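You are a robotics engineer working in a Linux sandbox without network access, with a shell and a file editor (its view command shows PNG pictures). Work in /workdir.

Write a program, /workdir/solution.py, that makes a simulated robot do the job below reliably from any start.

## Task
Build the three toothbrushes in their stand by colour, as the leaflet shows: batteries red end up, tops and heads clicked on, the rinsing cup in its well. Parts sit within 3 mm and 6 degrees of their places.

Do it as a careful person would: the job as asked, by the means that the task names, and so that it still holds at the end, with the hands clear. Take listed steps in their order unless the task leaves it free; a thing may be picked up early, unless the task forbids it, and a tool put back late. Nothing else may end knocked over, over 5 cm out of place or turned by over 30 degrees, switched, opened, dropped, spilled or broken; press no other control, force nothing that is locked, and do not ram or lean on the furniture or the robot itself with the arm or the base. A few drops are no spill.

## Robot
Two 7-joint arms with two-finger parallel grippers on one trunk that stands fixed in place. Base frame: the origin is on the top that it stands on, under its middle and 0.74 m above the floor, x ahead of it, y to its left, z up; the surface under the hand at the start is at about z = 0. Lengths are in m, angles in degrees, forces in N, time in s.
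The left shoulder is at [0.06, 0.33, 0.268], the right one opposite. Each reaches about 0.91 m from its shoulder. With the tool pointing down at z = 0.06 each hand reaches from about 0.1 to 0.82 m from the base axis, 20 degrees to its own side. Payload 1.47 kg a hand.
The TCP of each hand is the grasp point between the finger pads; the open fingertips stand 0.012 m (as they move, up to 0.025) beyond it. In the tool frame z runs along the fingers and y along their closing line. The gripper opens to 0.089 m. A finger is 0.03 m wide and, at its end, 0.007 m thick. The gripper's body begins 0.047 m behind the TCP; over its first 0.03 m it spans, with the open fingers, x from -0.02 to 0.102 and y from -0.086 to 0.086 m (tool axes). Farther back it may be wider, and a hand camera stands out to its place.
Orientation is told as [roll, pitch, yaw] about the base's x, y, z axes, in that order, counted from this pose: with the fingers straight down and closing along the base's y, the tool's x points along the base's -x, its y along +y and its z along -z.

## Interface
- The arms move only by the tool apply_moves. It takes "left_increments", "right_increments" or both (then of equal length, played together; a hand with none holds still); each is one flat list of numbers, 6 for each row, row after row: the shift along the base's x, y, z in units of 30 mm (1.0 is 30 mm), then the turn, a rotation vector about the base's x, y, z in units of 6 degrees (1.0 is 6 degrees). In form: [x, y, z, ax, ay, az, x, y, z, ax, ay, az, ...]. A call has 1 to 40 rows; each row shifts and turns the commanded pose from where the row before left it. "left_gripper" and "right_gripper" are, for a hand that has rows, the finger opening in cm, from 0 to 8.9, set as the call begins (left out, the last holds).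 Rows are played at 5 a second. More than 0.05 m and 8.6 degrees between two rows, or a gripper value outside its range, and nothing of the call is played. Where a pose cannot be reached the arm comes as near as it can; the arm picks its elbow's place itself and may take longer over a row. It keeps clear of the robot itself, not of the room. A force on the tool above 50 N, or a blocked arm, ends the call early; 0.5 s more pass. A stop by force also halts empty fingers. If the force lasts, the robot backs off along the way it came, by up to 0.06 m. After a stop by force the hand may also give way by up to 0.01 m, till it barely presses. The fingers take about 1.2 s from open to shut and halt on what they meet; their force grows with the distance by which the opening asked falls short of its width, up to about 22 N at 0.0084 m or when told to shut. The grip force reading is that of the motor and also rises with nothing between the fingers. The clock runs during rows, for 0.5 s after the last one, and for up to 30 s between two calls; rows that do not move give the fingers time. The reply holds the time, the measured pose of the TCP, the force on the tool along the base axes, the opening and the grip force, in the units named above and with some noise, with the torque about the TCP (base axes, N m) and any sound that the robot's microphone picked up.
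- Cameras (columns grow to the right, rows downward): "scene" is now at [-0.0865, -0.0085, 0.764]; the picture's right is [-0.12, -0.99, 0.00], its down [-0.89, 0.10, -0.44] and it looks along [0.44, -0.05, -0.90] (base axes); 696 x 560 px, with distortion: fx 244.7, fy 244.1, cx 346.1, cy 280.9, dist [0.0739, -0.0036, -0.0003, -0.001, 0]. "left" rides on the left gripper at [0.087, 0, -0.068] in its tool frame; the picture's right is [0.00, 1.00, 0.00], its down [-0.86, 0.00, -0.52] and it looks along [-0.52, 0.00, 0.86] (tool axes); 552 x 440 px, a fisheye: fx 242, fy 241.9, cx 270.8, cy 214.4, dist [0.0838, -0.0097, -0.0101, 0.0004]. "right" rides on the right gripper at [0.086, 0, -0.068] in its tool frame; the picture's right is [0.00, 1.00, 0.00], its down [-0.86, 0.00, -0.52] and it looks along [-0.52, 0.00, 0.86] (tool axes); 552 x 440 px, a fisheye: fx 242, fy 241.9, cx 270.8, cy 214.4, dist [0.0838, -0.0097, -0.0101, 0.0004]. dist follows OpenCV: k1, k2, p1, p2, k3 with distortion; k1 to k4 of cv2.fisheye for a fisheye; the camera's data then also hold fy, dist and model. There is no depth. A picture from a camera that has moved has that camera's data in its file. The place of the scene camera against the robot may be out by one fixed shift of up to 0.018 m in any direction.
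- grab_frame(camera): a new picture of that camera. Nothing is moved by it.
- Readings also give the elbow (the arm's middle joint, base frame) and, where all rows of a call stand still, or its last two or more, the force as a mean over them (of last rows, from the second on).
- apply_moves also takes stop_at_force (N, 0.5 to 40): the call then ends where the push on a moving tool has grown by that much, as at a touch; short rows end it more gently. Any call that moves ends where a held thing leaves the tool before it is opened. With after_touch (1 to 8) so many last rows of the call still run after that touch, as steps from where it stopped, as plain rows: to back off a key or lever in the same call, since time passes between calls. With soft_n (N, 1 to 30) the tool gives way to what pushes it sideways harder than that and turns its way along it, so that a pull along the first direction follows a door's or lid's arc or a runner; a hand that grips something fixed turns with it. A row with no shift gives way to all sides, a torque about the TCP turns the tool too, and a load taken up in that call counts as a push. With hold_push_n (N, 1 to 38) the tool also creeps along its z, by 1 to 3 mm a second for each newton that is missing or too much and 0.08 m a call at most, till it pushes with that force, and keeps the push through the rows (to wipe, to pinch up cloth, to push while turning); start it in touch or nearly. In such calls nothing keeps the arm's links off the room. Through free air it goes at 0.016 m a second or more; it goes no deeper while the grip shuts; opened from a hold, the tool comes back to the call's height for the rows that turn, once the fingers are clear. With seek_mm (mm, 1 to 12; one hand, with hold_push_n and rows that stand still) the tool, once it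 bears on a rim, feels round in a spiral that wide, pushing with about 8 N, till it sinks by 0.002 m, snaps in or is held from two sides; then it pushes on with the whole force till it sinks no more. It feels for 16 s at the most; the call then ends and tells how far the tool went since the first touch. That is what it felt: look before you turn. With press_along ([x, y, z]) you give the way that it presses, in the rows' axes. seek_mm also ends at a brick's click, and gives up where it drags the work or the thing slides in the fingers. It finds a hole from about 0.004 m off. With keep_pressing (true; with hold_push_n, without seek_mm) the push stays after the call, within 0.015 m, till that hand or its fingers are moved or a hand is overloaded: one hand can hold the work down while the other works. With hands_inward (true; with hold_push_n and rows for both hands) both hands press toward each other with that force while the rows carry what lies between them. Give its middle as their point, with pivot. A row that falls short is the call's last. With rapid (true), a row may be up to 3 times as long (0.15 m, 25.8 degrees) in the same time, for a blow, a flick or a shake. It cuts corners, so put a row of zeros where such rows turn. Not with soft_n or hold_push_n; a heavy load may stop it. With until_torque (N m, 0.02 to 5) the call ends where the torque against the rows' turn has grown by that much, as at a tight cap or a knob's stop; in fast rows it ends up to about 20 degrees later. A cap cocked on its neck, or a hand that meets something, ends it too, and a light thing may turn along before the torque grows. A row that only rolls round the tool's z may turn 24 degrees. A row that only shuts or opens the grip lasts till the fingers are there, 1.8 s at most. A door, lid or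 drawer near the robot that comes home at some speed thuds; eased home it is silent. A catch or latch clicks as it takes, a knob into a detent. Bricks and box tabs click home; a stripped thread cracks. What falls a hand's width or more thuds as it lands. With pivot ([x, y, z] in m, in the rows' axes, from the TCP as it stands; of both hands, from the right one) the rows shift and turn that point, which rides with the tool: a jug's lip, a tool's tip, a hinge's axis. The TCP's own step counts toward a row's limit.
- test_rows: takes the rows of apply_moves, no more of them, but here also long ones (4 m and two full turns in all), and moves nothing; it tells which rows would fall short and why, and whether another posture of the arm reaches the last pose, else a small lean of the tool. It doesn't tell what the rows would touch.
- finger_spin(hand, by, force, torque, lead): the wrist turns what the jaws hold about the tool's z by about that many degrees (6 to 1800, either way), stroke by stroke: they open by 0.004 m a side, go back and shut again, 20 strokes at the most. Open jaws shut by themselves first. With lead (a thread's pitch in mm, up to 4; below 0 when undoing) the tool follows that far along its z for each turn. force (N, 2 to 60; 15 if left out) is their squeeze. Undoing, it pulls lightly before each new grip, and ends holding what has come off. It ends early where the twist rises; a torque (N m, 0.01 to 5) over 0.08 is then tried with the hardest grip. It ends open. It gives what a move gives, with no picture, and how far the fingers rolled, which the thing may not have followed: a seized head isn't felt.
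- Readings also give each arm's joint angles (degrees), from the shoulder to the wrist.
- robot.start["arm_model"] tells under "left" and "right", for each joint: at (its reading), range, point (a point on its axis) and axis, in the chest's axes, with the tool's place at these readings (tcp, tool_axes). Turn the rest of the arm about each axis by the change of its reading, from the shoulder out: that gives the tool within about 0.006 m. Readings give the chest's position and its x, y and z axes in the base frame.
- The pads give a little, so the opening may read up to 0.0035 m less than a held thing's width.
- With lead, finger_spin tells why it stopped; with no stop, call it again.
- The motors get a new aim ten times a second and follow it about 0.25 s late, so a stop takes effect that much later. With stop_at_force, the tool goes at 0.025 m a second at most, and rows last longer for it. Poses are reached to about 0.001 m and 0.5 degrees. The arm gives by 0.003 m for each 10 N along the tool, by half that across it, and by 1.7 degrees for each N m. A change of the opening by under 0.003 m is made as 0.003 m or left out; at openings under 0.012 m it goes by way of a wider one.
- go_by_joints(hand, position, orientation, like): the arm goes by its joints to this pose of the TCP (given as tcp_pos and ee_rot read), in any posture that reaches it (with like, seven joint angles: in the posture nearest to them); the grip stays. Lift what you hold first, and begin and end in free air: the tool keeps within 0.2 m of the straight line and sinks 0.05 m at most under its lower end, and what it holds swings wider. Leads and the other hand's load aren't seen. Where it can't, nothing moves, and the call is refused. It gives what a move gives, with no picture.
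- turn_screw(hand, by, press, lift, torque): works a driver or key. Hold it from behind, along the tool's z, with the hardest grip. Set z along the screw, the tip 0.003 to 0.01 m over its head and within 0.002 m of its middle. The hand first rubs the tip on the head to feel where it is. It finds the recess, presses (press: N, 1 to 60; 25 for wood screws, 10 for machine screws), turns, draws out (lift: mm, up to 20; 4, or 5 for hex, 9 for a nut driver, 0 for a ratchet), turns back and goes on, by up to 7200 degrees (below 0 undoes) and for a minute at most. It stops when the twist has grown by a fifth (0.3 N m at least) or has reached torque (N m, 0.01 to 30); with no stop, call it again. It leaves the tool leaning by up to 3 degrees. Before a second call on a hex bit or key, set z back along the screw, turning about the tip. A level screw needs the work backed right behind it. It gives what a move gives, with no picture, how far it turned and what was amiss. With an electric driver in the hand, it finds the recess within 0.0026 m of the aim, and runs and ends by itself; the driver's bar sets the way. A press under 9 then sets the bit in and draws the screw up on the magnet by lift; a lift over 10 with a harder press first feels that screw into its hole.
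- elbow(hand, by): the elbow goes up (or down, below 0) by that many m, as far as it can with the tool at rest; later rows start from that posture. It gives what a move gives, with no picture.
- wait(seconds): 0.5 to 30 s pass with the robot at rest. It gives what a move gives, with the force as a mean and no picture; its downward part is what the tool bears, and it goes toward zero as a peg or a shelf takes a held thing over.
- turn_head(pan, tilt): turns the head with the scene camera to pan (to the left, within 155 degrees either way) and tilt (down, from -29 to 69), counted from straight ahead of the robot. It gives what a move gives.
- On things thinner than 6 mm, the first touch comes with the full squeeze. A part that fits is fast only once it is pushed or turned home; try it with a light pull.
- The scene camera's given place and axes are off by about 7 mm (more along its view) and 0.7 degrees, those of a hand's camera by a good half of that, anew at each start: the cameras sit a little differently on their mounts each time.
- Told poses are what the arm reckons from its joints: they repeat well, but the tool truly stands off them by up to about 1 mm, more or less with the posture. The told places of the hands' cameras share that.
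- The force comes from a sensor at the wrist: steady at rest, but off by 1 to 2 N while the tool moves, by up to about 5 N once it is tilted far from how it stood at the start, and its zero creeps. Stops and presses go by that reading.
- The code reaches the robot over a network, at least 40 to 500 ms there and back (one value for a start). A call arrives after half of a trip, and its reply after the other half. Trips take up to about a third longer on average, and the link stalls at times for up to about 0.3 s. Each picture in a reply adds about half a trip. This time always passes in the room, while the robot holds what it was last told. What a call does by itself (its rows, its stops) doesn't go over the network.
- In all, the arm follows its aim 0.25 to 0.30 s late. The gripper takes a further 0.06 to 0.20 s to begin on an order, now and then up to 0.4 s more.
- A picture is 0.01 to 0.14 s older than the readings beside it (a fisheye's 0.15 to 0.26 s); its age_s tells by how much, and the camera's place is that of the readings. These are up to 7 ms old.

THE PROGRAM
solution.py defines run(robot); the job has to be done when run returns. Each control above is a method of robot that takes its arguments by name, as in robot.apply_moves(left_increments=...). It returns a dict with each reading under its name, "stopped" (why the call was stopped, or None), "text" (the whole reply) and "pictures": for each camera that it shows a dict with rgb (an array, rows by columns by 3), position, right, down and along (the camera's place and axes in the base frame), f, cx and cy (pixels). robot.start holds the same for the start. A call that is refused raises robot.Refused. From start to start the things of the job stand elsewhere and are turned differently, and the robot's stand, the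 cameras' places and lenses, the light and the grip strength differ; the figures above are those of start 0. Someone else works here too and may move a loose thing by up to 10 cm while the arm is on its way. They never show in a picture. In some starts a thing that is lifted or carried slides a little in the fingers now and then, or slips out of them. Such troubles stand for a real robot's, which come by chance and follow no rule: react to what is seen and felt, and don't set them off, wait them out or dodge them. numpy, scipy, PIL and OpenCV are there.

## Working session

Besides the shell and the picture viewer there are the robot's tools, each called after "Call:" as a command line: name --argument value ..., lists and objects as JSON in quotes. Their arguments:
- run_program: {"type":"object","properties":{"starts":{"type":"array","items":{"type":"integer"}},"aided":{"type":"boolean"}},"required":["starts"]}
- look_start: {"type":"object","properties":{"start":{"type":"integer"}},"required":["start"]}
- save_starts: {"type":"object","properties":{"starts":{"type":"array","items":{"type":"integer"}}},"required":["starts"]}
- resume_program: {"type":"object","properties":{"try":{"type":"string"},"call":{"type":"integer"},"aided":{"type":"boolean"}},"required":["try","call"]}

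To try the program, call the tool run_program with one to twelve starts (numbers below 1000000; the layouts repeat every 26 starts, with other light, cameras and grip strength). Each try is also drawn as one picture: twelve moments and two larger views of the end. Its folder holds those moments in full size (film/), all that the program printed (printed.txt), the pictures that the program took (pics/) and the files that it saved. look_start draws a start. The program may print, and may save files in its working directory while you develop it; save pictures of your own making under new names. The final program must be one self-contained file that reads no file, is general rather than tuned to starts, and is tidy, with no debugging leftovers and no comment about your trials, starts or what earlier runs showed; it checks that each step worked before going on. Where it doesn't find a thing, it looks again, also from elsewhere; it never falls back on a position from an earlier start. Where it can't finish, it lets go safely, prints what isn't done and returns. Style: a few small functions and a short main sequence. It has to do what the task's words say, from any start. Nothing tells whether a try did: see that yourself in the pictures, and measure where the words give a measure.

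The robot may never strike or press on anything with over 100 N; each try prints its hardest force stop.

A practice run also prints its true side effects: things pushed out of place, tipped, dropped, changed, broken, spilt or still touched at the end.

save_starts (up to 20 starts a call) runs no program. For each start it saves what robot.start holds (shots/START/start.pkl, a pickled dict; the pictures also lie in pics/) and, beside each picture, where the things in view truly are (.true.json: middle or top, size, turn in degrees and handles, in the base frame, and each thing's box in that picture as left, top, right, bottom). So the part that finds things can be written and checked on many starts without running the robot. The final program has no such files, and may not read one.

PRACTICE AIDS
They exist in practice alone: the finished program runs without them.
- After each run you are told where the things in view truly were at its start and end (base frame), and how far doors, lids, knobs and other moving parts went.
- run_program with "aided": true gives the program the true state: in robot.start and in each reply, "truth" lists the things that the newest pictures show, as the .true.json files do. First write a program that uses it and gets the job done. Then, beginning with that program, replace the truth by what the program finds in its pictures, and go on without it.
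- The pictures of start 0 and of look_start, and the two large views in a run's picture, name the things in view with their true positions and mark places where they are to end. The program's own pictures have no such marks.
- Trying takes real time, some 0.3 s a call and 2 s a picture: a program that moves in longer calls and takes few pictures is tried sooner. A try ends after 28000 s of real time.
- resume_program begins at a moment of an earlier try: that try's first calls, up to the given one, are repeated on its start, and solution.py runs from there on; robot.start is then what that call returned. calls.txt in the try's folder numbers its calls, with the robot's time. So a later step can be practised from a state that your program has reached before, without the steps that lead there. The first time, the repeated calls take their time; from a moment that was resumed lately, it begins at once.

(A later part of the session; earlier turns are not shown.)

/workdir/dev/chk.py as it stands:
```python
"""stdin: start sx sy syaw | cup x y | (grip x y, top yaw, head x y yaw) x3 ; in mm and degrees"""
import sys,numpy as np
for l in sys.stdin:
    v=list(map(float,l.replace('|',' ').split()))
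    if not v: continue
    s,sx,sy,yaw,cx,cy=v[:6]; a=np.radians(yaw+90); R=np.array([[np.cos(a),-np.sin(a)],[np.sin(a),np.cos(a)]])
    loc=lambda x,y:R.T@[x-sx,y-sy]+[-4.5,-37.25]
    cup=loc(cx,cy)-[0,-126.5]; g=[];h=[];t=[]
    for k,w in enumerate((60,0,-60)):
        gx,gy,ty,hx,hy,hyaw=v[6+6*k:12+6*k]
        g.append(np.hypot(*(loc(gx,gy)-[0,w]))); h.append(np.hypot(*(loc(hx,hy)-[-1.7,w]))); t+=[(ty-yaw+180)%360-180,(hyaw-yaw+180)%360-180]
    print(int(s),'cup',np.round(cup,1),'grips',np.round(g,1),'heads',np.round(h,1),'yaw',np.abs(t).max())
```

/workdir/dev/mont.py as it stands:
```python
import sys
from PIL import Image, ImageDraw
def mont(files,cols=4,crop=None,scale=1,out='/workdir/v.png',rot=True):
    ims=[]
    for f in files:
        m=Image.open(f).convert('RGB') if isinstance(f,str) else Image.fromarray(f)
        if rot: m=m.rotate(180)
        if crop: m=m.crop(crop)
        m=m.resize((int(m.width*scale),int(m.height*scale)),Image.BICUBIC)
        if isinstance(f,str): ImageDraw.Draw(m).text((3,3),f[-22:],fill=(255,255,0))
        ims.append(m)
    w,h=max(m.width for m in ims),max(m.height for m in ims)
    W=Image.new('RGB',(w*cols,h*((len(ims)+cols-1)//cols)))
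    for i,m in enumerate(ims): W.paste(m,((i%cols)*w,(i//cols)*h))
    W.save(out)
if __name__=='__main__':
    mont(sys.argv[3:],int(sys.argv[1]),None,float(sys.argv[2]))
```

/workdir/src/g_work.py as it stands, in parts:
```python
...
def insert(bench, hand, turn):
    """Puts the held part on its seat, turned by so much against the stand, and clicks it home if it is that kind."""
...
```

View /workdir/runs/055_start3016/film.png

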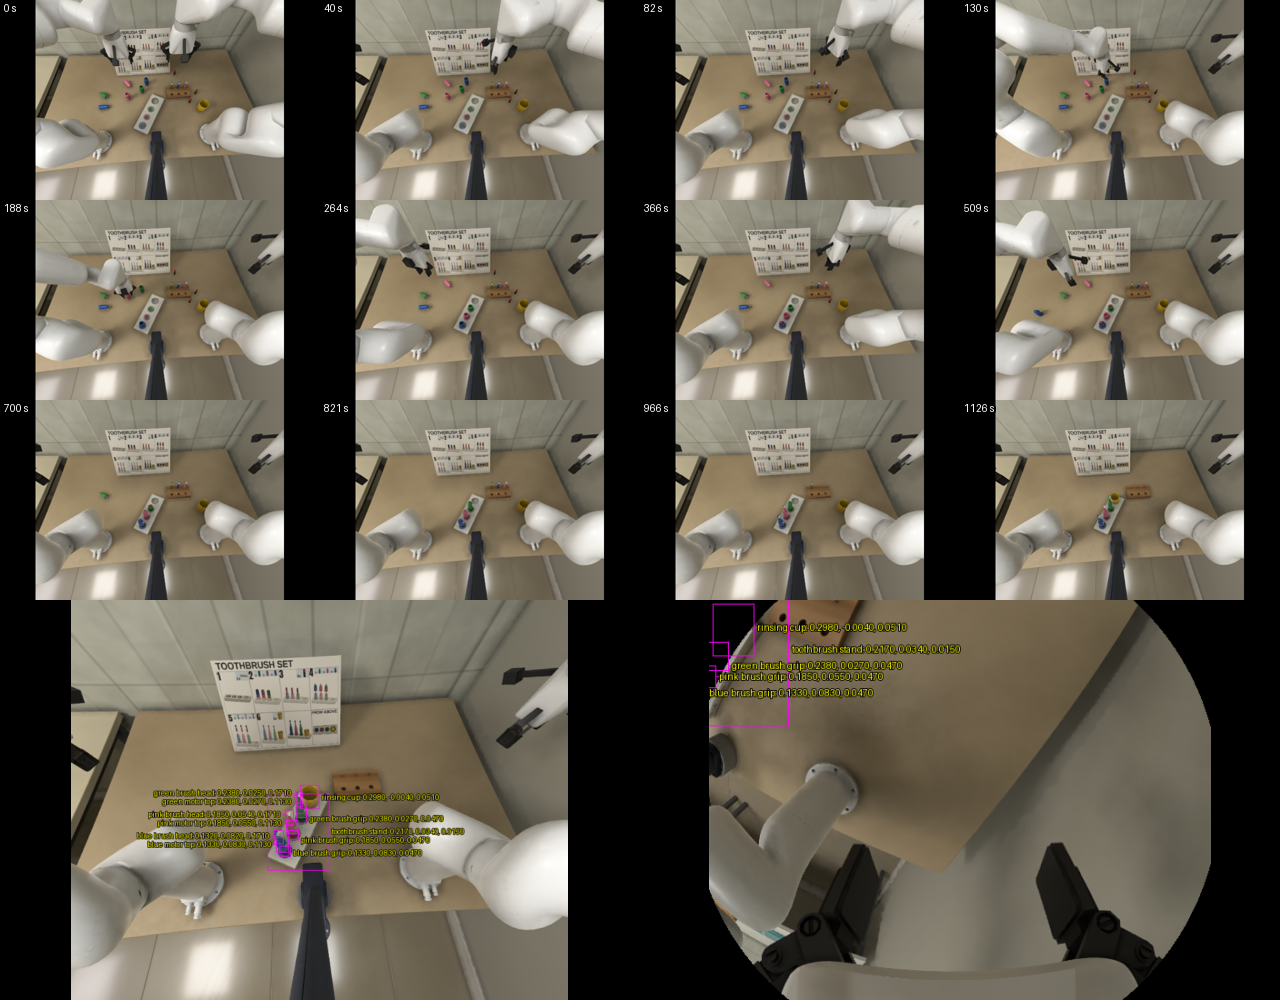

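```bash
cd /workdir; python3 - <<'E'
import sys,glob; sys.path.insert(0,'dev')
from mont import mont
from PIL import Image
import numpy as np
L=[]
for s in (3019,3022):
    f=sorted(glob.glob(f'runs/055_start{s}/film/*.png')); L+=[np.array(Image.open(x).convert('RGB').resize((696,560)))[100:420,150:550] for x in (f[0],f[-1])]
L+=[np.array(Image.open(f'runs/055_start3018/pics/{n}.png').convert('RGB'))[60:380,70:470] for n in ('611_right','636_right','645_right','662_right')]
mont(L,4,rot=False)
E
```

```text
(no output)
```

View /workdir/v.png

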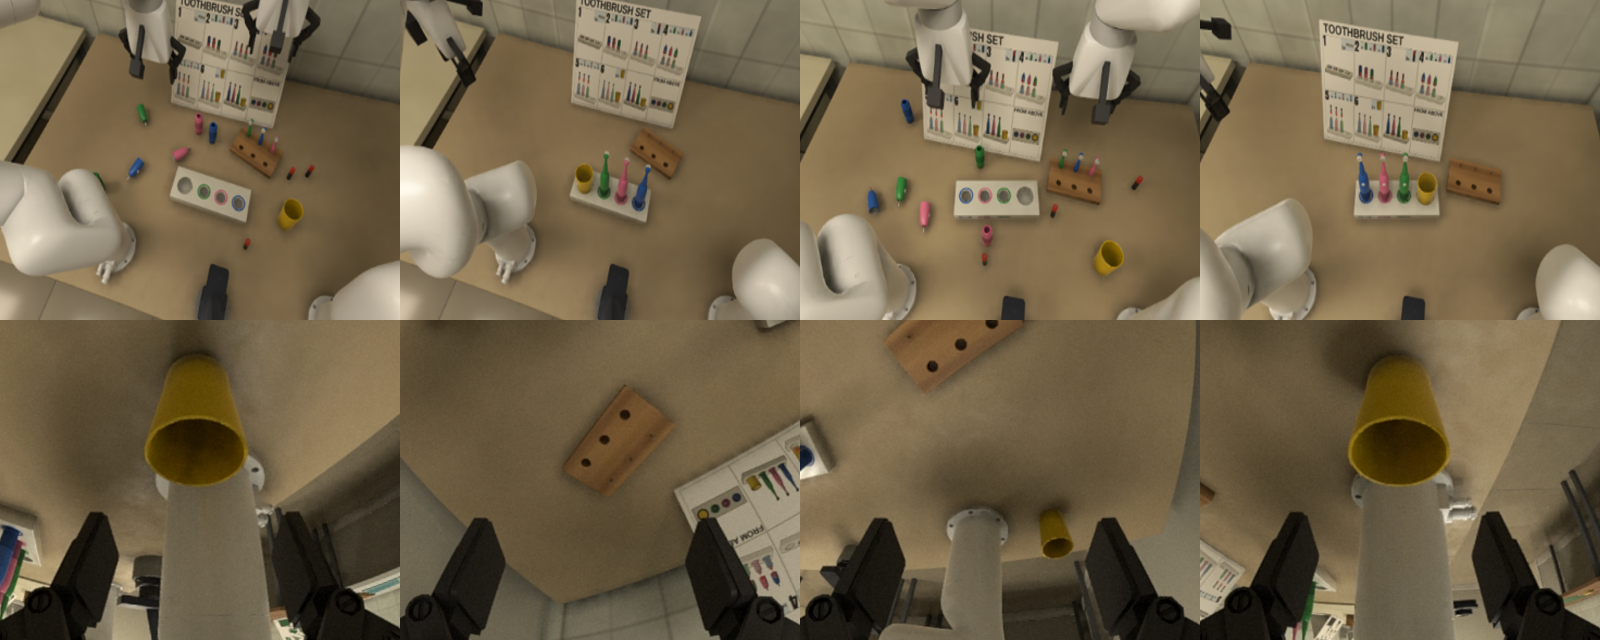

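Call:
run_program --starts '[3028,3029,3030,3031,3032,3033,3034]'

```text
start 3028: the program ran to its end; ended at 1375 s after 697 calls; force stops 0; side effects: none; picture: runs/056_start3028/film.png
truly, at the start (base frame, m): toothbrush stand middle [0.381, -0.057, 0.015], turned 38.0 degrees; rinsing cup middle [0.237, -0.445, 0.041], turned -162.0 degrees; blue brush grip middle [0.223, 0.291, 0.037], turned 79.0 degrees; battery middle [0.175, -0.256, 0.025], turned -58.0 degrees; pink brush grip middle [0.556, 0.252, 0.037], turned 97.0 degrees; battery middle [0.234, -0.333, 0.025], turned 112.0 degrees; green brush grip middle [0.457, 0.23, 0.037], turned 97.0 degrees; battery middle [0.333, -0.267, 0.025], turned 4.0 degrees; blue motor top middle [0.384, 0.359, 0.014], turned 129.0 degrees; blue brush head middle [0.473, -0.31, 0.054], turned -101.0 degrees; pink motor top middle [0.403, 0.165, 0.014], turned 97.0 degrees; pink brush head middle [0.464, -0.359, 0.054], turned -101.0 degrees; green motor top middle [0.293, 0.223, 0.014], turned -51.0 degrees; green brush head middle [0.482, -0.261, 0.054], turned -101.0 degrees; parts block middle [0.447, -0.305, 0.016], turned -101.0 degrees; leaflet middle [0.655, -0.064, 0.133], turned -84.0 degrees
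truly, at the end (base frame, m): toothbrush stand middle [0.381, -0.057, 0.015], turned 38.0 degrees; rinsing cup middle [0.449, 0.003, 0.051], turned -82.0 degrees; blue brush grip middle [0.301, -0.114, 0.047], turned 103.0 degrees; pink brush grip middle [0.349, -0.077, 0.047], turned 45.0 degrees; green brush grip middle [0.396, -0.039, 0.047], turned 60.0 degrees; blue motor top middle [0.301, -0.114, 0.113], turned 37.0 degrees; blue brush head middle [0.302, -0.115, 0.171], turned 39.0 degrees; pink motor top middle [0.349, -0.077, 0.113], turned 38.0 degrees; pink brush head middle [0.35, -0.078, 0.171], turned 38.0 degrees; green motor top middle [0.396, -0.039, 0.113], turned 39.0 degrees; green brush head middle [0.397, -0.04, 0.171], turned 38.0 degrees; parts block middle [0.446, -0.305, 0.016], turned -101.0 degrees
the blue head has slid in the fingers and may have turned; looking again
the toothbrushes are built and the cup is in its well

start 3029: the program ran to its end; ended at 1247 s after 644 calls; force stops 0; side effects: none; picture: runs/056_start3029/film.png
truly, at the start (base frame, m): toothbrush stand middle [0.231, -0.013, 0.015], turned -164.0 degrees; rinsing cup middle [0.147, -0.463, 0.041], turned -26.0 degrees; blue brush grip middle [0.385, 0.176, 0.037], turned -74.0 degrees; battery middle [0.187, -0.127, 0.025], turned 129.0 degrees; pink brush grip middle [0.403, 0.328, 0.037], turned 44.0 degrees; battery middle [0.386, -0.47, 0.025], turned 18.0 degrees; green brush grip middle [0.482, -0.125, 0.037], turned -173.0 degrees; battery middle [0.221, -0.389, 0.025], turned -31.0 degrees; blue motor top middle [0.483, 0.258, 0.014], turned 3.0 degrees; blue brush head middle [0.473, -0.287, 0.054], turned -95.0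 degrees; pink motor top middle [0.461, 0.077, 0.014], turned -4.0 degrees; pink brush head middle [0.468, -0.337, 0.054], turned -95.0 degrees; green motor top middle [0.297, 0.166, 0.014], turned 62.0 degrees; green brush head middle [0.477, -0.237, 0.054], turned -95.0 degrees; parts block middle [0.447, -0.285, 0.016], turned -95.0 degrees; leaflet middle [0.652, -0.157, 0.133], turned -97.0 degrees
truly, at the end (base frame, m): toothbrush stand middle [0.231, -0.014, 0.015], turned -164.0 degrees; rinsing cup middle [0.146, -0.043, 0.051], turned -100.0 degrees; blue brush grip middle [0.327, 0.01, 0.047], turned -102.0 degrees; pink brush grip middle [0.269, -0.007, 0.047], turned -14.0 degrees; green brush grip middle [0.212, -0.024, 0.047], turned -140.0 degrees; blue motor top middle [0.327, 0.01, 0.113], turned -163.0 degrees; blue brush head middle [0.326, 0.012, 0.171], turned -164.0 degrees; pink motor top middle [0.269, -0.007, 0.113], turned -164.0 degrees; pink brush head middle [0.268, -0.005, 0.171], turned -164.0 degrees; green motor top middle [0.212, -0.024, 0.113], turned -162.0 degrees; green brush head middle [0.211, -0.022, 0.171], turned -164.0 degrees; parts block middle [0.446, -0.287, 0.016], turned -95.0 degrees
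the toothbrushes are built and the cup is in its well

start 3030: the program ran to its end; ended at 1166 s after 638 calls; force stops 0; side effects: none; picture: runs/056_start3030/film.png
truly, at the start (base frame, m): toothbrush stand middle [0.269, 0.014, 0.015], turned 8.0 degrees; rinsing cup middle [0.438, -0.452, 0.041], turned -49.0 degrees; blue brush grip middle [0.51, 0.122, 0.037], turned 42.0 degrees; battery middle [0.467, -0.222, 0.025], turned -101.0 degrees; pink brush grip middle [0.449, -0.008, 0.037], turned -3.0 degrees; battery middle [0.578, -0.161, 0.025], turned -23.0 degrees; green brush grip middle [0.208, 0.255, 0.037], turned 128.0 degrees; battery middle [0.529, -0.233, 0.025], turned 4.0 degrees; blue motor top middle [0.424, 0.247, 0.014], turned 89.0 degrees; blue brush head middle [0.396, -0.249, 0.054], turned -101.0 degrees; pink motor top middle [0.393, 0.149, 0.014], turned 91.0 degrees; pink brush head middle [0.387, -0.298, 0.054], turned -101.0 degrees; green motor top middle [0.497, 0.211, 0.014], turned 34.0 degrees; green brush head middle [0.406, -0.2, 0.054], turned -101.0 degrees; parts block middle [0.37, -0.244, 0.016], turned -101.0 degrees; leaflet middle [0.662, 0.086, 0.133], turned -90.0 degrees
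truly, at the end (base frame, m): toothbrush stand middle [0.269, 0.014, 0.015], turned 8.0 degrees; rinsing cup middle [0.359, 0.031, 0.051], turned 19.0 degrees; blue brush grip middle [0.173, 0.003, 0.047], turned -10.0 degrees; pink brush grip middle [0.232, 0.012, 0.047], turned 19.0 degrees; green brush grip middle [0.292, 0.021, 0.047], turned 138.0 degrees; blue motor top middle [0.173, 0.003, 0.113], turned 9.0 degrees; blue brush head middle [0.173, 0.001, 0.171], turned 9.0 degrees; pink motor top middle [0.232, 0.012, 0.113], turned 8.0 degrees; pink brush head middle [0.232, 0.011, 0.171], turned 9.0 degrees; green motor top middle [0.292, 0.021, 0.113], turned 9.0 degrees; green brush head middle [0.292, 0.019, 0.171], turned 9.0 degrees; parts block middle [0.37, -0.242, 0.016], turned -101.0 degrees
the toothbrushes are built and the cup is in its well

start 3031: the program ran to its end; ended at 1304 s after 649 calls; force stops 0; side effects: none; picture: runs/056_start3031/film.png
truly, at the start (base frame, m): toothbrush stand middle [0.298, 0.16, 0.015], turned 117.0 degrees; rinsing cup middle [0.187, -0.115, 0.041], turned -82.0 degrees; blue brush grip middle [0.461, 0.307, 0.037], turned -172.0 degrees; battery middle [0.431, 0.236, 0.025], turned -32.0 degrees; pink brush grip middle [0.149, 0.474, 0.037], turned 108.0 degrees; battery middle [0.43, -0.303, 0.025], turned -74.0 degrees; green brush grip middle [0.448, 0.118, 0.037], turned 117.0 degrees; battery middle [0.199, -0.173, 0.025], turned -126.0 degrees; blue motor top middle [0.394, 0.466, 0.014], turned -144.0 degrees; blue brush head middle [0.423, -0.15, 0.054], turned -107.0 degrees; pink motor top middle [0.375, 0.346, 0.014], turned -164.0 degrees; pink brush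 head middle [0.408, -0.198, 0.054], turned -107.0 degrees; green motor top middle [0.275, 0.422, 0.014], turned -22.0 degrees; green brush head middle [0.437, -0.102, 0.054], turned -107.0 degrees; leaflet middle [0.609, 0.114, 0.133], turned -91.0 degrees; parts block middle [0.398, -0.143, 0.016], turned -107.0 degrees
truly, at the end (base frame, m): toothbrush stand middle [0.298, 0.16, 0.015], turned 117.0 degrees; rinsing cup middle [0.253, 0.238, 0.051], turned -55.0 degrees; blue brush grip middle [0.338, 0.071, 0.047], turned 154.0 degrees; pink brush grip middle [0.31, 0.125, 0.047], turned 0.0 degrees; green brush grip middle [0.283, 0.178, 0.047], turned 116.0 degrees; blue motor top middle [0.338, 0.071, 0.113], turned 116.0 degrees; blue brush head middle [0.339, 0.072, 0.171], turned 118.0 degrees; pink motor top middle [0.31, 0.125, 0.113], turned 116.0 degrees; pink brush head middle [0.312, 0.125, 0.171], turned 118.0 degrees; green motor top middle [0.283, 0.178, 0.113], turned 118.0 degrees; green brush head middle [0.285, 0.178, 0.171], turned 117.0 degrees; parts block middle [0.397, -0.142, 0.016], turned -106.0 degrees
the toothbrushes are built and the cup is in its well

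start 3032: the program ran to its end; ended at 1093 s after 617 calls; force stops 0; side effects: none; picture: runs/056_start3032/film.png
truly, at the start (base frame, m): toothbrush stand middle [0.231, 0.001, 0.015], turned 79.0 degrees; rinsing cup middle [0.356, -0.326, 0.041], turned 28.0 degrees; blue brush grip middle [0.303, 0.208, 0.037], turned -24.0 degrees; battery middle [0.432, 0.054, 0.025], turned 115.0 degrees; pink brush grip middle [0.156, 0.404, 0.037], turned -43.0 degrees; battery middle [0.393, 0.115, 0.025], turned 28.0 degrees; green brush grip middle [0.346, 0.082, 0.037], turned -56.0 degrees; battery middle [0.301, -0.242, 0.025], turned 83.0 degrees; blue motor top middle [0.371, 0.364, 0.014], turned 84.0 degrees; blue brush head middle [0.504, -0.228, 0.054], turned -94.0 degrees; pink motor top middle [0.52, 0.135, 0.014], turned -96.0 degrees; pink brush head middle [0.501, -0.277, 0.054], turned -94.0 degrees; green motor top middle [0.487, 0.297, 0.014], turned -89.0 degrees; green brush head middle [0.508, -0.178, 0.054], turned -94.0 degrees; parts block middle [0.478, -0.226, 0.016], turned -94.0 degrees; leaflet middle [0.665, -0.018, 0.133], turned -88.0 degrees
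truly, at the end (base frame, m): toothbrush stand middle [0.231, 0.001, 0.015], turned 79.0 degrees; rinsing cup middle [0.243, 0.091, 0.051], turned 92.0 degrees; blue brush grip middle [0.208, -0.093, 0.047], turned -79.0 degrees; pink brush grip middle [0.219, -0.035, 0.047], turned -23.0 degrees; green brush grip middle [0.231, 0.024, 0.047], turned -52.0 degrees; blue motor top middle [0.208, -0.093, 0.113], turned 78.0 degrees; blue brush head middle [0.21, -0.094, 0.171], turned 79.0 degrees; pink motor top middle [0.219, -0.035, 0.113], turned 79.0 degrees; pink brush head middle [0.221, -0.035, 0.171], turned 79.0 degrees; green motor top middle [0.231, 0.024, 0.113], turned 80.0 degrees; green brush head middle [0.232, 0.024, 0.171], turned 79.0 degrees
the toothbrushes are built and the cup is in its well

start 3033: the program ran to its end; ended at 1191 s after 629 calls; force stops 0; side effects: none; picture: runs/056_start3033/film.png
truly, at the start (base frame, m): toothbrush stand middle [0.23, -0.027, 0.015], turned -37.0 degrees; rinsing cup middle [0.186, -0.378, 0.041], turned -91.0 degrees; blue brush grip middle [0.44, 0.195, 0.037], turned 126.0 degrees; battery middle [0.473, 0.06, 0.025], turned -56.0 degrees; pink brush grip middle [0.302, 0.3, 0.037], turned 150.0 degrees; battery middle [0.45, -0.11, 0.025], turned 64.0 degrees; green brush grip middle [0.483, -0.017, 0.037], turned -119.0 degrees; battery middle [0.467, -0.329, 0.025], turned -87.0 degrees; blue motor top middle [0.552, 0.2, 0.014], turned -98.0 degrees; blue brush head middle [0.439, -0.311, 0.054], turned -106.0 degrees; pink motor top middle [0.359, 0.13, 0.014], turned -167.0 degrees; pink brush head middle [0.426, -0.359, 0.054], turned -106.0 degrees;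 green motor top middle [0.372, 0.212, 0.014], turned -112.0 degrees; green brush head middle [0.453, -0.263, 0.054], turned -106.0 degrees; parts block middle [0.414, -0.304, 0.016], turned -106.0 degrees; leaflet middle [0.666, -0.09, 0.133], turned -87.0 degrees
truly, at the end (base frame, m): toothbrush stand middle [0.23, -0.027, 0.015], turned -37.0 degrees; rinsing cup middle [0.305, -0.078, 0.051], turned -82.0 degrees; blue brush grip middle [0.154, 0.034, 0.047], turned 73.0 degrees; pink brush grip middle [0.202, -0.001, 0.047], turned 98.0 degrees; green brush grip middle [0.25, -0.037, 0.047], turned -142.0 degrees; blue motor top middle [0.154, 0.034, 0.113], turned -36.0 degrees; blue brush head middle [0.153, 0.033, 0.171], turned -37.0 degrees; pink motor top middle [0.202, -0.001, 0.113], turned -37.0 degrees; pink brush head middle [0.201, -0.003, 0.171], turned -37.0 degrees; green motor top middle [0.25, -0.037, 0.113], turned -37.0 degrees; green brush head middle [0.249, -0.038, 0.171], turned -36.0 degrees; parts block middle [0.413, -0.304, 0.016], turned -106.0 degrees
the toothbrushes are built and the cup is in its well

start 3034: the program ran to its end; ended at 1164 s after 636 calls; force stops 0; side effects: none; picture: runs/056_start3034/film.png
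truly, at the start (base frame, m): toothbrush stand middle [0.321, -0.047, 0.015], turned -9.0 degrees; rinsing cup middle [0.219, -0.245, 0.041], turned -141.0 degrees; blue brush grip middle [0.414, 0.352, 0.037], turned 122.0 degrees; battery middle [0.262, -0.338, 0.025], turned 116.0 degrees; pink brush grip middle [0.316, 0.143, 0.037], turned -72.0 degrees; battery middle [0.239, -0.145, 0.025], turned 155.0 degrees; green brush grip middle [0.253, 0.179, 0.037], turned -2.0 degrees; battery middle [0.302, -0.263, 0.025], turned -178.0 degrees; blue motor top middle [0.484, 0.345, 0.014], turned 118.0 degrees; blue brush head middle [0.428, -0.264, 0.054], turned -95.0 degrees; pink motor top middle [0.335, 0.218, 0.014], turned 1.0 degrees; pink brush head middle [0.423, -0.314, 0.054], turned -95.0 degrees; green motor top middle [0.438, 0.172, 0.014], turned 60.0 degrees; green brush head middle [0.432, -0.214, 0.054], turned -95.0 degrees; parts block middle [0.401, -0.262, 0.016], turned -95.0 degrees; leaflet middle [0.603, 0.066, 0.133], turned -93.0 degrees
truly, at the end (base frame, m): toothbrush stand middle [0.321, -0.047, 0.015], turned -9.0 degrees; rinsing cup middle [0.411, -0.056, 0.051], turned -148.0 degrees; blue brush grip middle [0.225, -0.028, 0.047], turned 54.0 degrees; pink brush grip middle [0.284, -0.038, 0.047], turned -96.0 degrees; green brush grip middle [0.344, -0.046, 0.047], turned -10.0 degrees; blue motor top middle [0.225, -0.028, 0.113], turned -8.0 degrees; blue brush head middle [0.225, -0.03, 0.171], turned -9.0 degrees; pink motor top middle [0.284, -0.038, 0.113], turned -9.0 degrees; pink brush head middle [0.284, -0.039, 0.171], turned -9.0 degrees; green motor top middle [0.344, -0.046, 0.113], turned -9.0 degrees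; green brush head middle [0.344, -0.048, 0.171], turned -9.0 degrees; parts block middle [0.401, -0.262, 0.016], turned -95.0 degrees
the toothbrushes are built and the cup is in its well
```

Call:
run_program --starts '[3035,3036,3037,3038,3039,3040,3041]'

```text
start 3035: the program ran to its end; ended at 1289 s after 651 calls; force stops 0; side effects: none; picture: runs/057_start3035/film.png
truly, at the start (base frame, m): toothbrush stand middle [0.273, 0.11, 0.015], turned 134.0 degrees; rinsing cup middle [0.135, -0.193, 0.041], turned 158.0 degrees; blue brush grip middle [0.453, 0.239, 0.037], turned -173.0 degrees; battery middle [0.292, -0.084, 0.025], turned -147.0 degrees; pink brush grip middle [0.192, 0.379, 0.037], turned -141.0 degrees; battery middle [0.238, -0.059, 0.025], turned -41.0 degrees; green brush grip middle [0.285, 0.316, 0.037], turned 105.0 degrees; battery middle [0.34, -0.291, 0.025], turned -5.0 degrees; blue motor top middle [0.416, 0.482, 0.014], turned -61.0 degrees; blue brush head middle [0.498, -0.168, 0.054], turned -96.0 degrees; pink motor top middle [0.391, 0.302, 0.014], turned 179.0 degrees; pink brush head middle [0.492, -0.218, 0.054], turned -96.0 degrees; green motor top middle [0.438, 0.415, 0.014], turned 89.0 degrees; green brush head middle [0.503, -0.119, 0.054], turned -96.0 degrees; parts block middle [0.471, -0.165, 0.016], turned -96.0 degrees; leaflet middle [0.66, 0.094, 0.133], turned -91.0 degrees
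truly, at the end (base frame, m): toothbrush stand middle [0.273, 0.11, 0.015], turned 134.0 degrees; rinsing cup middle [0.207, 0.172, 0.051], turned 23.0 degrees; blue brush grip middle [0.337, 0.037, 0.047], turned 156.0 degrees; pink brush grip middle [0.296, 0.081, 0.047], turned 156.0 degrees; green brush grip middle [0.255, 0.123, 0.047], turned 60.0 degrees; blue motor top middle [0.337, 0.037, 0.113], turned 135.0 degrees; blue brush head middle [0.339, 0.038, 0.171], turned 134.0 degrees; pink motor top middle [0.296, 0.081, 0.113], turned 134.0 degrees; pink brush head middle [0.298, 0.082, 0.171], turned 134.0 degrees; green motor top middle [0.255, 0.123, 0.113], turned 134.0 degrees; green brush head middle [0.257, 0.124, 0.171], turned 134.0 degrees
the toothbrushes are built and the cup is in its well

start 3036: the program ran to its end; ended at 1165 s after 640 calls; force stops 0; side effects: none; picture: runs/057_start3036/film.png
truly, at the start (base frame, m): toothbrush stand middle [0.248, 0.046, 0.015], turned 42.0 degrees; rinsing cup middle [0.175, -0.365, 0.041], turned -96.0 degrees; blue brush grip middle [0.569, 0.23, 0.037], turned 58.0 degrees; battery middle [0.38, -0.223, 0.025], turned -81.0 degrees; pink brush grip middle [0.386, 0.335, 0.037], turned -107.0 degrees; battery middle [0.318, -0.233, 0.025], turned -76.0 degrees; green brush grip middle [0.289, 0.225, 0.037], turned -71.0 degrees; battery middle [0.278, -0.308, 0.025], turned -137.0 degrees; blue motor top middle [0.368, 0.446, 0.014], turned -74.0 degrees; blue brush head middle [0.463, -0.197, 0.054], turned -68.0 degrees; pink motor top middle [0.459, 0.083, 0.014], turned -173.0 degrees; pink brush head middle [0.481, -0.244, 0.054], turned -68.0 degrees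; green motor top middle [0.472, 0.226, 0.014], turned 163.0 degrees; green brush head middle [0.444, -0.151, 0.054], turned -68.0 degrees; parts block middle [0.438, -0.207, 0.016], turned -68.0 degrees; leaflet middle [0.672, -0.048, 0.133], turned -88.0 degrees
truly, at the end (base frame, m): toothbrush stand middle [0.248, 0.046, 0.015], turned 42.0 degrees; rinsing cup middle [0.313, 0.11, 0.051], turned -70.0 degrees; blue brush grip middle [0.173, -0.015, 0.047], turned -4.0 degrees; pink brush grip middle [0.218, 0.025, 0.047], turned -169.0 degrees; green brush grip middle [0.263, 0.065, 0.047], turned -103.0 degrees; blue motor top middle [0.173, -0.015, 0.113], turned 42.0 degrees; blue brush head middle [0.174, -0.016, 0.171], turned 42.0 degrees; pink motor top middle [0.218, 0.025, 0.113], turned 43.0 degrees; pink brush head middle [0.219, 0.024, 0.171], turned 42.0 degrees; green motor top middle [0.263, 0.065, 0.113], turned 43.0 degrees; green brush head middle [0.264, 0.064, 0.171], turned 42.0 degrees; parts block middle [0.437, -0.206, 0.016], turned -68.0 degrees
the toothbrushes are built and the cup is in its well

start 3037: the program ran to its end; ended at 1384 s after 714 calls; force stops 0; side effects: none; picture: runs/057_start3037/film.png
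truly, at the start (base frame, m): toothbrush stand middle [0.235, -0.046, 0.015], turned 106.0 degrees; rinsing cup middle [0.264, -0.375, 0.041], turned 64.0 degrees; blue brush grip middle [0.428, 0.286, 0.037], turned 15.0 degrees; battery middle [0.376, -0.126, 0.025], turned -95.0 degrees; pink brush grip middle [0.487, 0.164, 0.037], turned 138.0 degrees; battery middle [0.388, -0.027, 0.025], turned 152.0 degrees; green brush grip middle [0.308, 0.388, 0.037], turned 119.0 degrees; battery middle [0.364, 0.081, 0.025], turned -160.0 degrees; blue motor top middle [0.415, 0.17, 0.037], turned -50.0 degrees; blue brush head middle [0.473, -0.304, 0.054], turned -98.0 degrees; pink motor top middle [0.452, 0.073, 0.014], turned -145.0 degrees; pink brush head middle [0.466, -0.354, 0.054], turned -98.0 degrees; green motor top middle [0.324, 0.237, 0.014], turned 1.0 degrees; green brush head middle [0.48, -0.255, 0.054], turned -98.0 degrees; leaflet middle [0.639, -0.028, 0.133], turned -85.0 degrees; parts block middle [0.447, -0.3, 0.016], turned -98.0 degrees
truly, at the end (base frame, m): toothbrush stand middle [0.235, -0.046, 0.015], turned 106.0 degrees; rinsing cup middle [0.207, 0.041, 0.051], turned 139.0 degrees; blue brush grip middle [0.257, -0.14, 0.047], turned -44.0 degrees; pink brush grip middle [0.241, -0.082, 0.047], turned 91.0 degrees; green brush grip middle [0.225, -0.024, 0.047], turned 47.0 degrees; blue motor top middle [0.257, -0.14, 0.113], turned 105.0 degrees; blue brush head middle [0.259, -0.139, 0.171], turned 106.0 degrees; pink motor top middle [0.241, -0.082, 0.113], turned 105.0 degrees; pink brush head middle [0.242, -0.082, 0.171], turned 106.0 degrees; green motor top middle [0.225, -0.024, 0.113], turned 106.0 degrees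; green brush head middle [0.226, -0.024, 0.171], turned 106.0 degrees; parts block middle [0.446, -0.301, 0.016], turned -98.0 degrees
the green grip slipped out of the fingers; looking again
the blue head has slid in the fingers and may have turned; looking again
the toothbrushes are built and the cup is in its well

start 3038: the program ran to its end; ended at 1133 s after 645 calls; force stops 0; side effects: none; picture: runs/057_start3038/film.png
truly, at the start (base frame, m): toothbrush stand middle [0.234, 0.054, 0.015], turned -153.0 degrees; rinsing cup middle [0.243, -0.409, 0.041], turned -134.0 degrees; blue brush grip middle [0.49, 0.265, 0.037], turned 84.0 degrees; battery middle [0.401, -0.001, 0.025], turned -96.0 degrees; pink brush grip middle [0.414, 0.157, 0.037], turned 19.0 degrees; battery middle [0.23, -0.185, 0.025], turned -110.0 degrees; green brush grip middle [0.432, -0.06, 0.037], turned 148.0 degrees; battery middle [0.172, -0.165, 0.025], turned 72.0 degrees; blue motor top middle [0.451, 0.379, 0.014], turned 13.0 degrees; blue brush head middle [0.437, -0.217, 0.054], turned -102.0 degrees; pink motor top middle [0.27, 0.211, 0.014], turned -1.0 degrees; pink brush head middle [0.427, -0.266, 0.054], turned -102.0 degrees; green motor top middle [0.321, 0.327, 0.014], turned 153.0 degrees; green brush head middle [0.447, -0.168, 0.054], turned -102.0 degrees; parts block middle [0.411, -0.212, 0.016], turned -102.0 degrees; leaflet middle [0.615, 0.012, 0.133], turned -85.0 degrees
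truly, at the end (base frame, m): toothbrush stand middle [0.234, 0.054, 0.015], turned -153.0 degrees; rinsing cup middle [0.155, 0.01, 0.051], turned 88.0 degrees; blue brush grip middle [0.323, 0.095, 0.047], turned 51.0 degrees; pink brush grip middle [0.269, 0.067, 0.047], turned 2.0 degrees; green brush grip middle [0.215, 0.04, 0.047], turned 130.0 degrees; blue motor top middle [0.323, 0.095, 0.113], turned -152.0 degrees; blue brush head middle [0.322, 0.096, 0.171], turned -153.0 degrees; pink motor top middle [0.269, 0.067, 0.113], turned -153.0 degrees; pink brush head middle [0.268, 0.069, 0.171], turned -152.0 degrees; green motor top middle [0.215, 0.04, 0.113], turned -152.0 degrees; green brush head middle [0.214, 0.042, 0.171], turned -153.0 degrees; parts block middle [0.411, -0.211, 0.016], turned -102.0 degrees
the toothbrushes are built and the cup is in its well

start 3039: the program ran to its end; ended at 1147 s after 647 calls; force stops 0; side effects: none; picture: runs/057_start3039/film.png
truly, at the start (base frame, m): toothbrush stand middle [0.198, -0.153, 0.015], turned 4.0 degrees; rinsing cup middle [0.408, -0.525, 0.041], turned 22.0 degrees; blue brush grip middle [0.276, 0.052, 0.037], turned -27.0 degrees; battery middle [0.299, -0.024, 0.025], turned 134.0 degrees; pink brush grip middle [0.388, 0.195, 0.037], turned -95.0 degrees; battery middle [0.417, -0.449, 0.025], turned 26.0 degrees; green brush grip middle [0.383, 0.148, 0.037], turned 84.0 degrees; battery middle [0.318, -0.243, 0.025], turned 70.0 degrees; blue motor top middle [0.278, 0.273, 0.014], turned -147.0 degrees; blue brush head middle [0.469, -0.272, 0.054], turned -72.0 degrees; pink motor top middle [0.452, 0.104, 0.014], turned 107.0 degrees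; pink brush head middle [0.485, -0.319, 0.054], turned -72.0 degrees; green motor top middle [0.146, 0.1, 0.014], turned -41.0 degrees; green brush head middle [0.454, -0.224, 0.054], turned -72.0 degrees; parts block middle [0.444, -0.28, 0.016], turned -72.0 degrees; leaflet middle [0.653, -0.066, 0.133], turned -87.0 degrees
truly, at the end (base frame, m): toothbrush stand middle [0.198, -0.153, 0.015], turned 4.0 degrees; rinsing cup middle [0.289, -0.142, 0.051], turned 86.0 degrees; blue brush grip middle [0.101, -0.155, 0.047], turned -23.0 degrees; pink brush grip middle [0.16, -0.152, 0.047], turned -4.0 degrees; green brush grip middle [0.219, -0.147, 0.047], turned 73.0 degrees; blue motor top middle [0.101, -0.155, 0.113], turned 4.0 degrees; blue brush head middle [0.101, -0.157, 0.171], turned 4.0 degrees; pink motor top middle [0.16, -0.152, 0.113], turned 5.0 degrees; pink brush head middle [0.16, -0.153, 0.171], turned 3.0 degrees; green motor top middle [0.219, -0.147, 0.113], turned 5.0 degrees; green brush head middle [0.22, -0.149, 0.171], turned 3.0 degrees; parts block middle [0.444, -0.282, 0.016], turned -73.0 degrees
the toothbrushes are built and the cup is in its well

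start 3040: the program ran to its end; ended at 1488 s after 762 calls; force stops 0; side effects: none; picture: runs/057_start3040/film.png
truly, at the start (base frame, m): toothbrush stand middle [0.337, -0.008, 0.015], turned -143.0 degrees; rinsing cup middle [0.256, -0.309, 0.041], turned -19.0 degrees; blue brush grip middle [0.281, 0.157, 0.037], turned 38.0 degrees; battery middle [0.525, -0.201, 0.025], turned 62.0 degrees; pink brush grip middle [0.172, 0.396, 0.037], turned 133.0 degrees; battery middle [0.312, -0.184, 0.025], turned 35.0 degrees; green brush grip middle [0.159, 0.193, 0.037], turned 56.0 degrees; battery middle [0.517, -0.139, 0.025], turned -149.0 degrees; blue motor top middle [0.567, 0.32, 0.014], turned 57.0 degrees; blue brush head middle [0.46, -0.259, 0.054], turned -86.0 degrees; pink motor top middle [0.355, 0.18, 0.014], turned 81.0 degrees; pink brush head middle [0.463, -0.308, 0.054], turned -86.0 degrees; green motor top middle [0.445, 0.22, 0.014], turned 26.0 degrees; green brush head middle [0.457, -0.209, 0.054], turned -86.0 degrees; parts block middle [0.434, -0.26, 0.016], turned -86.0 degrees; leaflet middle [0.656, 0.024, 0.133], turned -90.0 degrees
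truly, at the end (base frame, m): toothbrush stand middle [0.337, -0.008, 0.015], turned -143.0 degrees; rinsing cup middle [0.267, -0.066, 0.051], turned 123.0 degrees; blue brush grip middle [0.417, 0.048, 0.047], turned 32.0 degrees; pink brush grip middle [0.368, 0.011, 0.047], turned -10.0 degrees; green brush grip middle [0.321, -0.025, 0.047], turned 123.0 degrees; blue motor top middle [0.417, 0.048, 0.113], turned -143.0 degrees; blue brush head middle [0.416, 0.049, 0.171], turned -144.0 degrees; pink motor top middle [0.368, 0.011, 0.113], turned -144.0 degrees; pink brush head middle [0.367, 0.012, 0.171], turned -144.0 degrees; green motor top middle [0.321, -0.025, 0.113], turned -142.0 degrees; green brush head middle [0.32, -0.023, 0.171], turned -144.0 degrees; parts block middle [0.433, -0.262, 0.016], turned -87.0 degrees
the blue top slipped out of the fingers; looking again
the toothbrushes are built and the cup is in its well

start 3041: the program ran to its end; ended at 1135 s after 636 calls; force stops 0; side effects: none; picture: runs/057_start3041/film.png
truly, at the start (base frame, m): toothbrush stand middle [0.223, 0.076, 0.015], turned 165.0 degrees; rinsing cup middle [0.289, -0.234, 0.041], turned -122.0 degrees; blue brush grip middle [0.312, 0.303, 0.037], turned 66.0 degrees; battery middle [0.313, -0.068, 0.025], turned 2.0 degrees; pink brush grip middle [0.287, 0.431, 0.037], turned -70.0 degrees; battery middle [0.304, -0.403, 0.025], turned 41.0 degrees; green brush grip middle [0.537, 0.327, 0.037], turned -21.0 degrees; battery middle [0.413, 0.044, 0.025], turned 43.0 degrees; blue motor top middle [0.379, 0.385, 0.014], turned 170.0 degrees; blue brush head middle [0.428, -0.137, 0.054], turned -88.0 degrees; pink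 motor top middle [0.421, 0.149, 0.014], turned 154.0 degrees; pink brush head middle [0.43, -0.187, 0.054], turned -88.0 degrees; green motor top middle [0.386, 0.267, 0.014], turned 94.0 degrees; green brush head middle [0.426, -0.087, 0.054], turned -88.0 degrees; parts block middle [0.402, -0.138, 0.016], turned -88.0 degrees; leaflet middle [0.586, 0.047, 0.133], turned -90.0 degrees
truly, at the end (base frame, m): toothbrush stand middle [0.223, 0.076, 0.015], turned 165.0 degrees; rinsing cup middle [0.135, 0.096, 0.051], turned -63.0 degrees; blue brush grip middle [0.316, 0.047, 0.047], turned 21.0 degrees; pink brush grip middle [0.258, 0.063, 0.047], turned -145.0 degrees; green brush grip middle [0.2, 0.078, 0.047], turned -142.0 degrees; blue motor top middle [0.316, 0.047, 0.113], turned 165.0 degrees; blue brush head middle [0.316, 0.048, 0.171], turned 165.0 degrees; pink motor top middle [0.258, 0.063, 0.113], turned 165.0 degrees; pink brush head middle [0.258, 0.065, 0.171], turned 165.0 degrees; green motor top middle [0.2, 0.078, 0.113], turned 165.0 degrees; green brush head middle [0.201, 0.08, 0.171], turned 165.0 degrees
the toothbrushes are built and the cup is in its well
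```

```bash
cd /workdir; python3 dev/chk.py <<'E'
3028 381 -57 38 | 449 3 | 301 -114 37 302 -115 39 | 349 -77 38 350 -78 38 | 396 -39 39 397 -40 38
3029 231 -14 -164 | 146 -43 | 327 10 -163 326 12 -164 | 269 -7 -164 268 -5 -164 | 212 -24 -162 211 -22 -164
3030 269 14 8 | 359 31 | 173 3 9 173 1 9 | 232 12 8 232 11 9 | 292 21 9 292 19 9
3031 298 160 117 | 253 238 | 338 71 116 339 72 118 | 310 125 116 312 125 118 | 283 178 118 285 178 117
3032 231 1 79 | 243 91 | 208 -93 78 210 -94 79 | 219 -35 79 221 -35 79 | 231 24 80 232 24 79
3033 230 -27 -37 | 305 -78 | 154 34 -36 153 33 -37 | 202 -1 -37 201 -3 -37 | 250 -37 -37 249 -38 -36
3034 321 -47 -9 | 411 -56 | 225 -28 -8 225 -30 -9 | 284 -38 -9 284 -39 -9 | 344 -46 -9 344 -48 -9
3035 273 110 134 | 207 172 | 337 37 135 339 38 134 | 296 81 134 298 82 134 | 255 123 134 257 124 134
3036 248 46 42 | 313 110 | 173 -15 42 174 -16 42 | 218 25 43 219 24 42 | 263 65 43 264 64 42
3037 235 -46 106 | 207 41 | 257 -140 105 259 -139 106 | 241 -82 105 242 -82 106 | 225 -24 106 226 -24 106
3038 234 54 -153 | 155 10 | 323 95 -152 322 96 -153 | 269 67 -153 268 69 -152 | 215 40 -152 214 42 -153
3039 198 -153 4 | 289 -142 | 101 -155 4 101 -157 4 | 160 -152 5 160 -153 3 | 219 -147 5 220 -149 3
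3040 337 -8 -143 | 267 -66 | 417 48 -143 416 49 -144 | 368 11 -144 367 12 -144 | 321 -25 -142 320 -23 -144
3041 223 76 165 | 135 96 | 316 47 165 316 48 165 | 258 63 165 258 65 165 | 200 78 165 201 80 165
E
python3 - <<'E'
import sys,glob; sys.path.insert(0,'dev')
from mont import mont
from PIL import Image
import numpy as np
L=[]
for s in (3032,3035,3041):
    f=sorted(glob.glob(f'runs/05[67]_start{s}/film/*.png')); L+=[np.array(Image.open(x).convert('RGB').resize((696,560)))[100:420,150:550] for x in (f[0],f[-1])]
mont(L,4,rot=False)
E
cmp solution.py final_v4.py && echo same; for f in runs/05[567]_start*/printed.txt; do grep -v "are built" $f | sed "s#^#${f:14:4} #"; done; sed -n '/^def clear_hands/,$p' solution.py | head -5; awk 'length>130' solution.py
```

```text
3028 cup [ 0.9 -1.3] grips [0.9 0.6 0.5] heads [0.7 0.3 0.8] yaw 1.0
3029 cup [-0.1 -0.5] grips [2.  1.4 1.7] heads [2.  1.5 1.5] yaw 2.0
3030 cup [-0.2 -2.2] grips [2.1 1.4 1.3] heads [2.3 0.7 1.3] yaw 1.0
3031 cup [ 0.2 -0.7] grips [0.3 0.9 0.7] heads [0.7 0.7 1. ] yaw 1.0
3032 cup [ 0.9 -1.4] grips [0.6 0.6 0.2] heads [0.3 0.1 0.6] yaw 1.0
3033 cup [-0.1 -1.3] grips [1.5 1.  0.9] heads [1.3 1.1 1. ] yaw 1.0
3034 cup [ 0.7 -1. ] grips [0.9 1.6 0.2] heads [1.1 0.9 0.2] yaw 1.0
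3035 cup [-0.1 -1.2] grips [0.3 1.  1.1] heads [0.5 1.4 1.9] yaw 1.0
3036 cup [-0.4 -1.9] grips [0.8 0.9 1.2] heads [1.  1.  1.2] yaw 1.0
3037 cup [-1.6 -2.1] grips [0.9 1.  1.5] heads [1.3 0.8 0.9] yaw 1.0
3038 cup [-1.2 -1.1] grips [0.9 0.3 0.8] heads [0.4 0.7 1.3] yaw 1.0
3039 cup [ 0.1 -2.3] grips [0.4 1.  1.4] heads [0.2 0.7 0.6] yaw 1.0
3040 cup [-0.3 -1.6] grips [1.1 1.5 0.6] heads [0.8 1.4 1.1] yaw 1.0
3041 cup [-1.  -0.9] grips [0.6 1.  0.5] heads [0.2 1.4 1.1] yaw 0.0
same
3016 the blue top slipped out of the fingers; looking again
3017 the green head has slid in the fingers and may have turned; looking again
3018 the fingers did not close on the yellow cup; looking again
3019 the yellow cup is not where it was; looking again
3021 the blue top slipped out of the fingers; looking again
3021 the green top slipped out of the fingers; looking again
3021 the blue head has slid in the fingers and may have turned; looking again
3023 the green head has slid in the fingers and may have turned; looking again
3024 the green top slipped out of the fingers; looking again
3025 the blue top slipped out of the fingers; looking again
3028 the blue head has slid in the fingers and may have turned; looking again
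3037 the green grip slipped out of the fingers; looking again
3037 the blue head has slid in the fingers and may have turned; looking again
3040 the blue top slipped out of the fingers; looking again
def clear_hands(bench):
    """Lifts the hands out of whatever they were doing, sets down what they hold and parks them."""
    for hand in bench.hands:
        if hand.load and (hand.load.built or hand.load.clicked):
            let_go(hand)
           length=.082, width=.058, pinch=.065, middle=.041, lying=(.0227, 85.5), seat=.010, rim=.030, entered=.016, squeeze=.0055)
```

View /workdir/v.png

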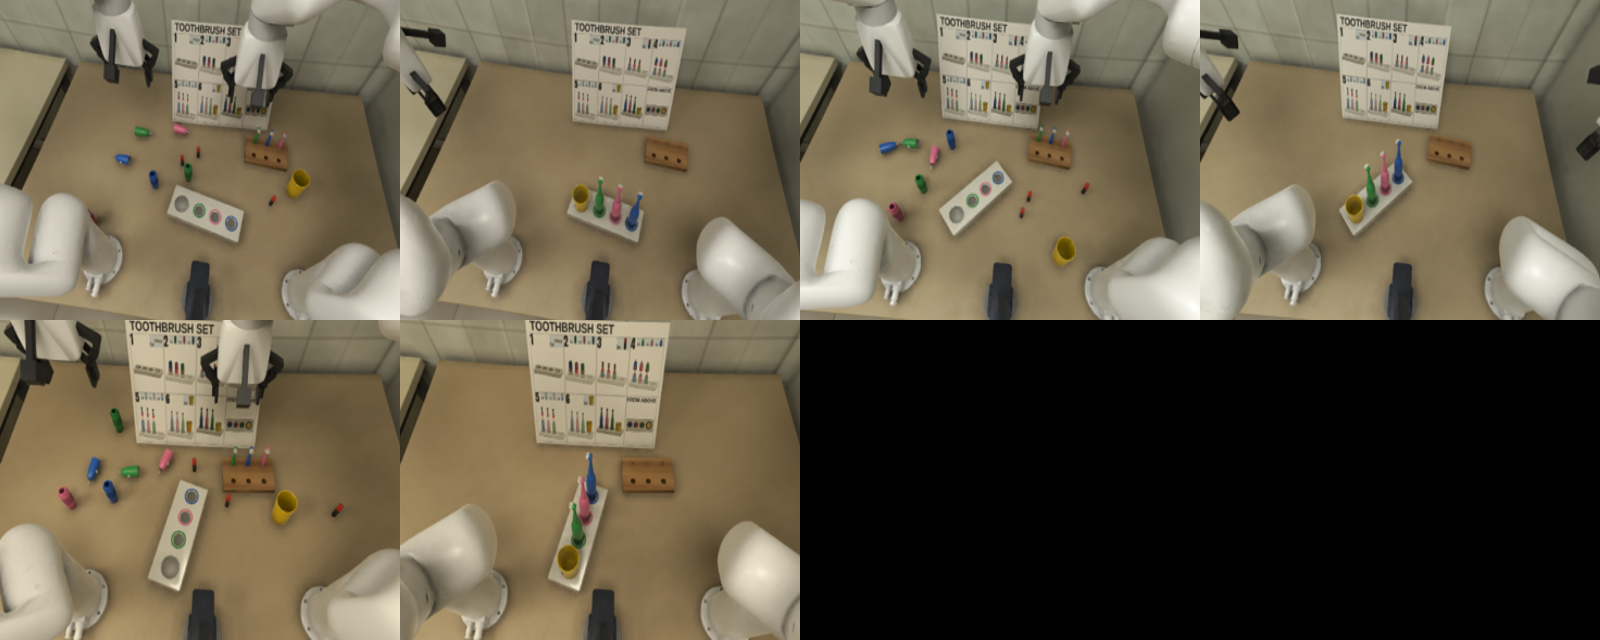

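```bash
cd /workdir && cmp solution.py final_v4.py && echo identical && python3 -m py_compile solution.py && echo compiles && wc -l solution.py && grep -nE "truth|open\(|pickle|imwrite|imread|np\.load|np\.save|\.json" solution.py; echo "grep done"
```

```text
identical
compiles
1381 solution.py
grep done
```

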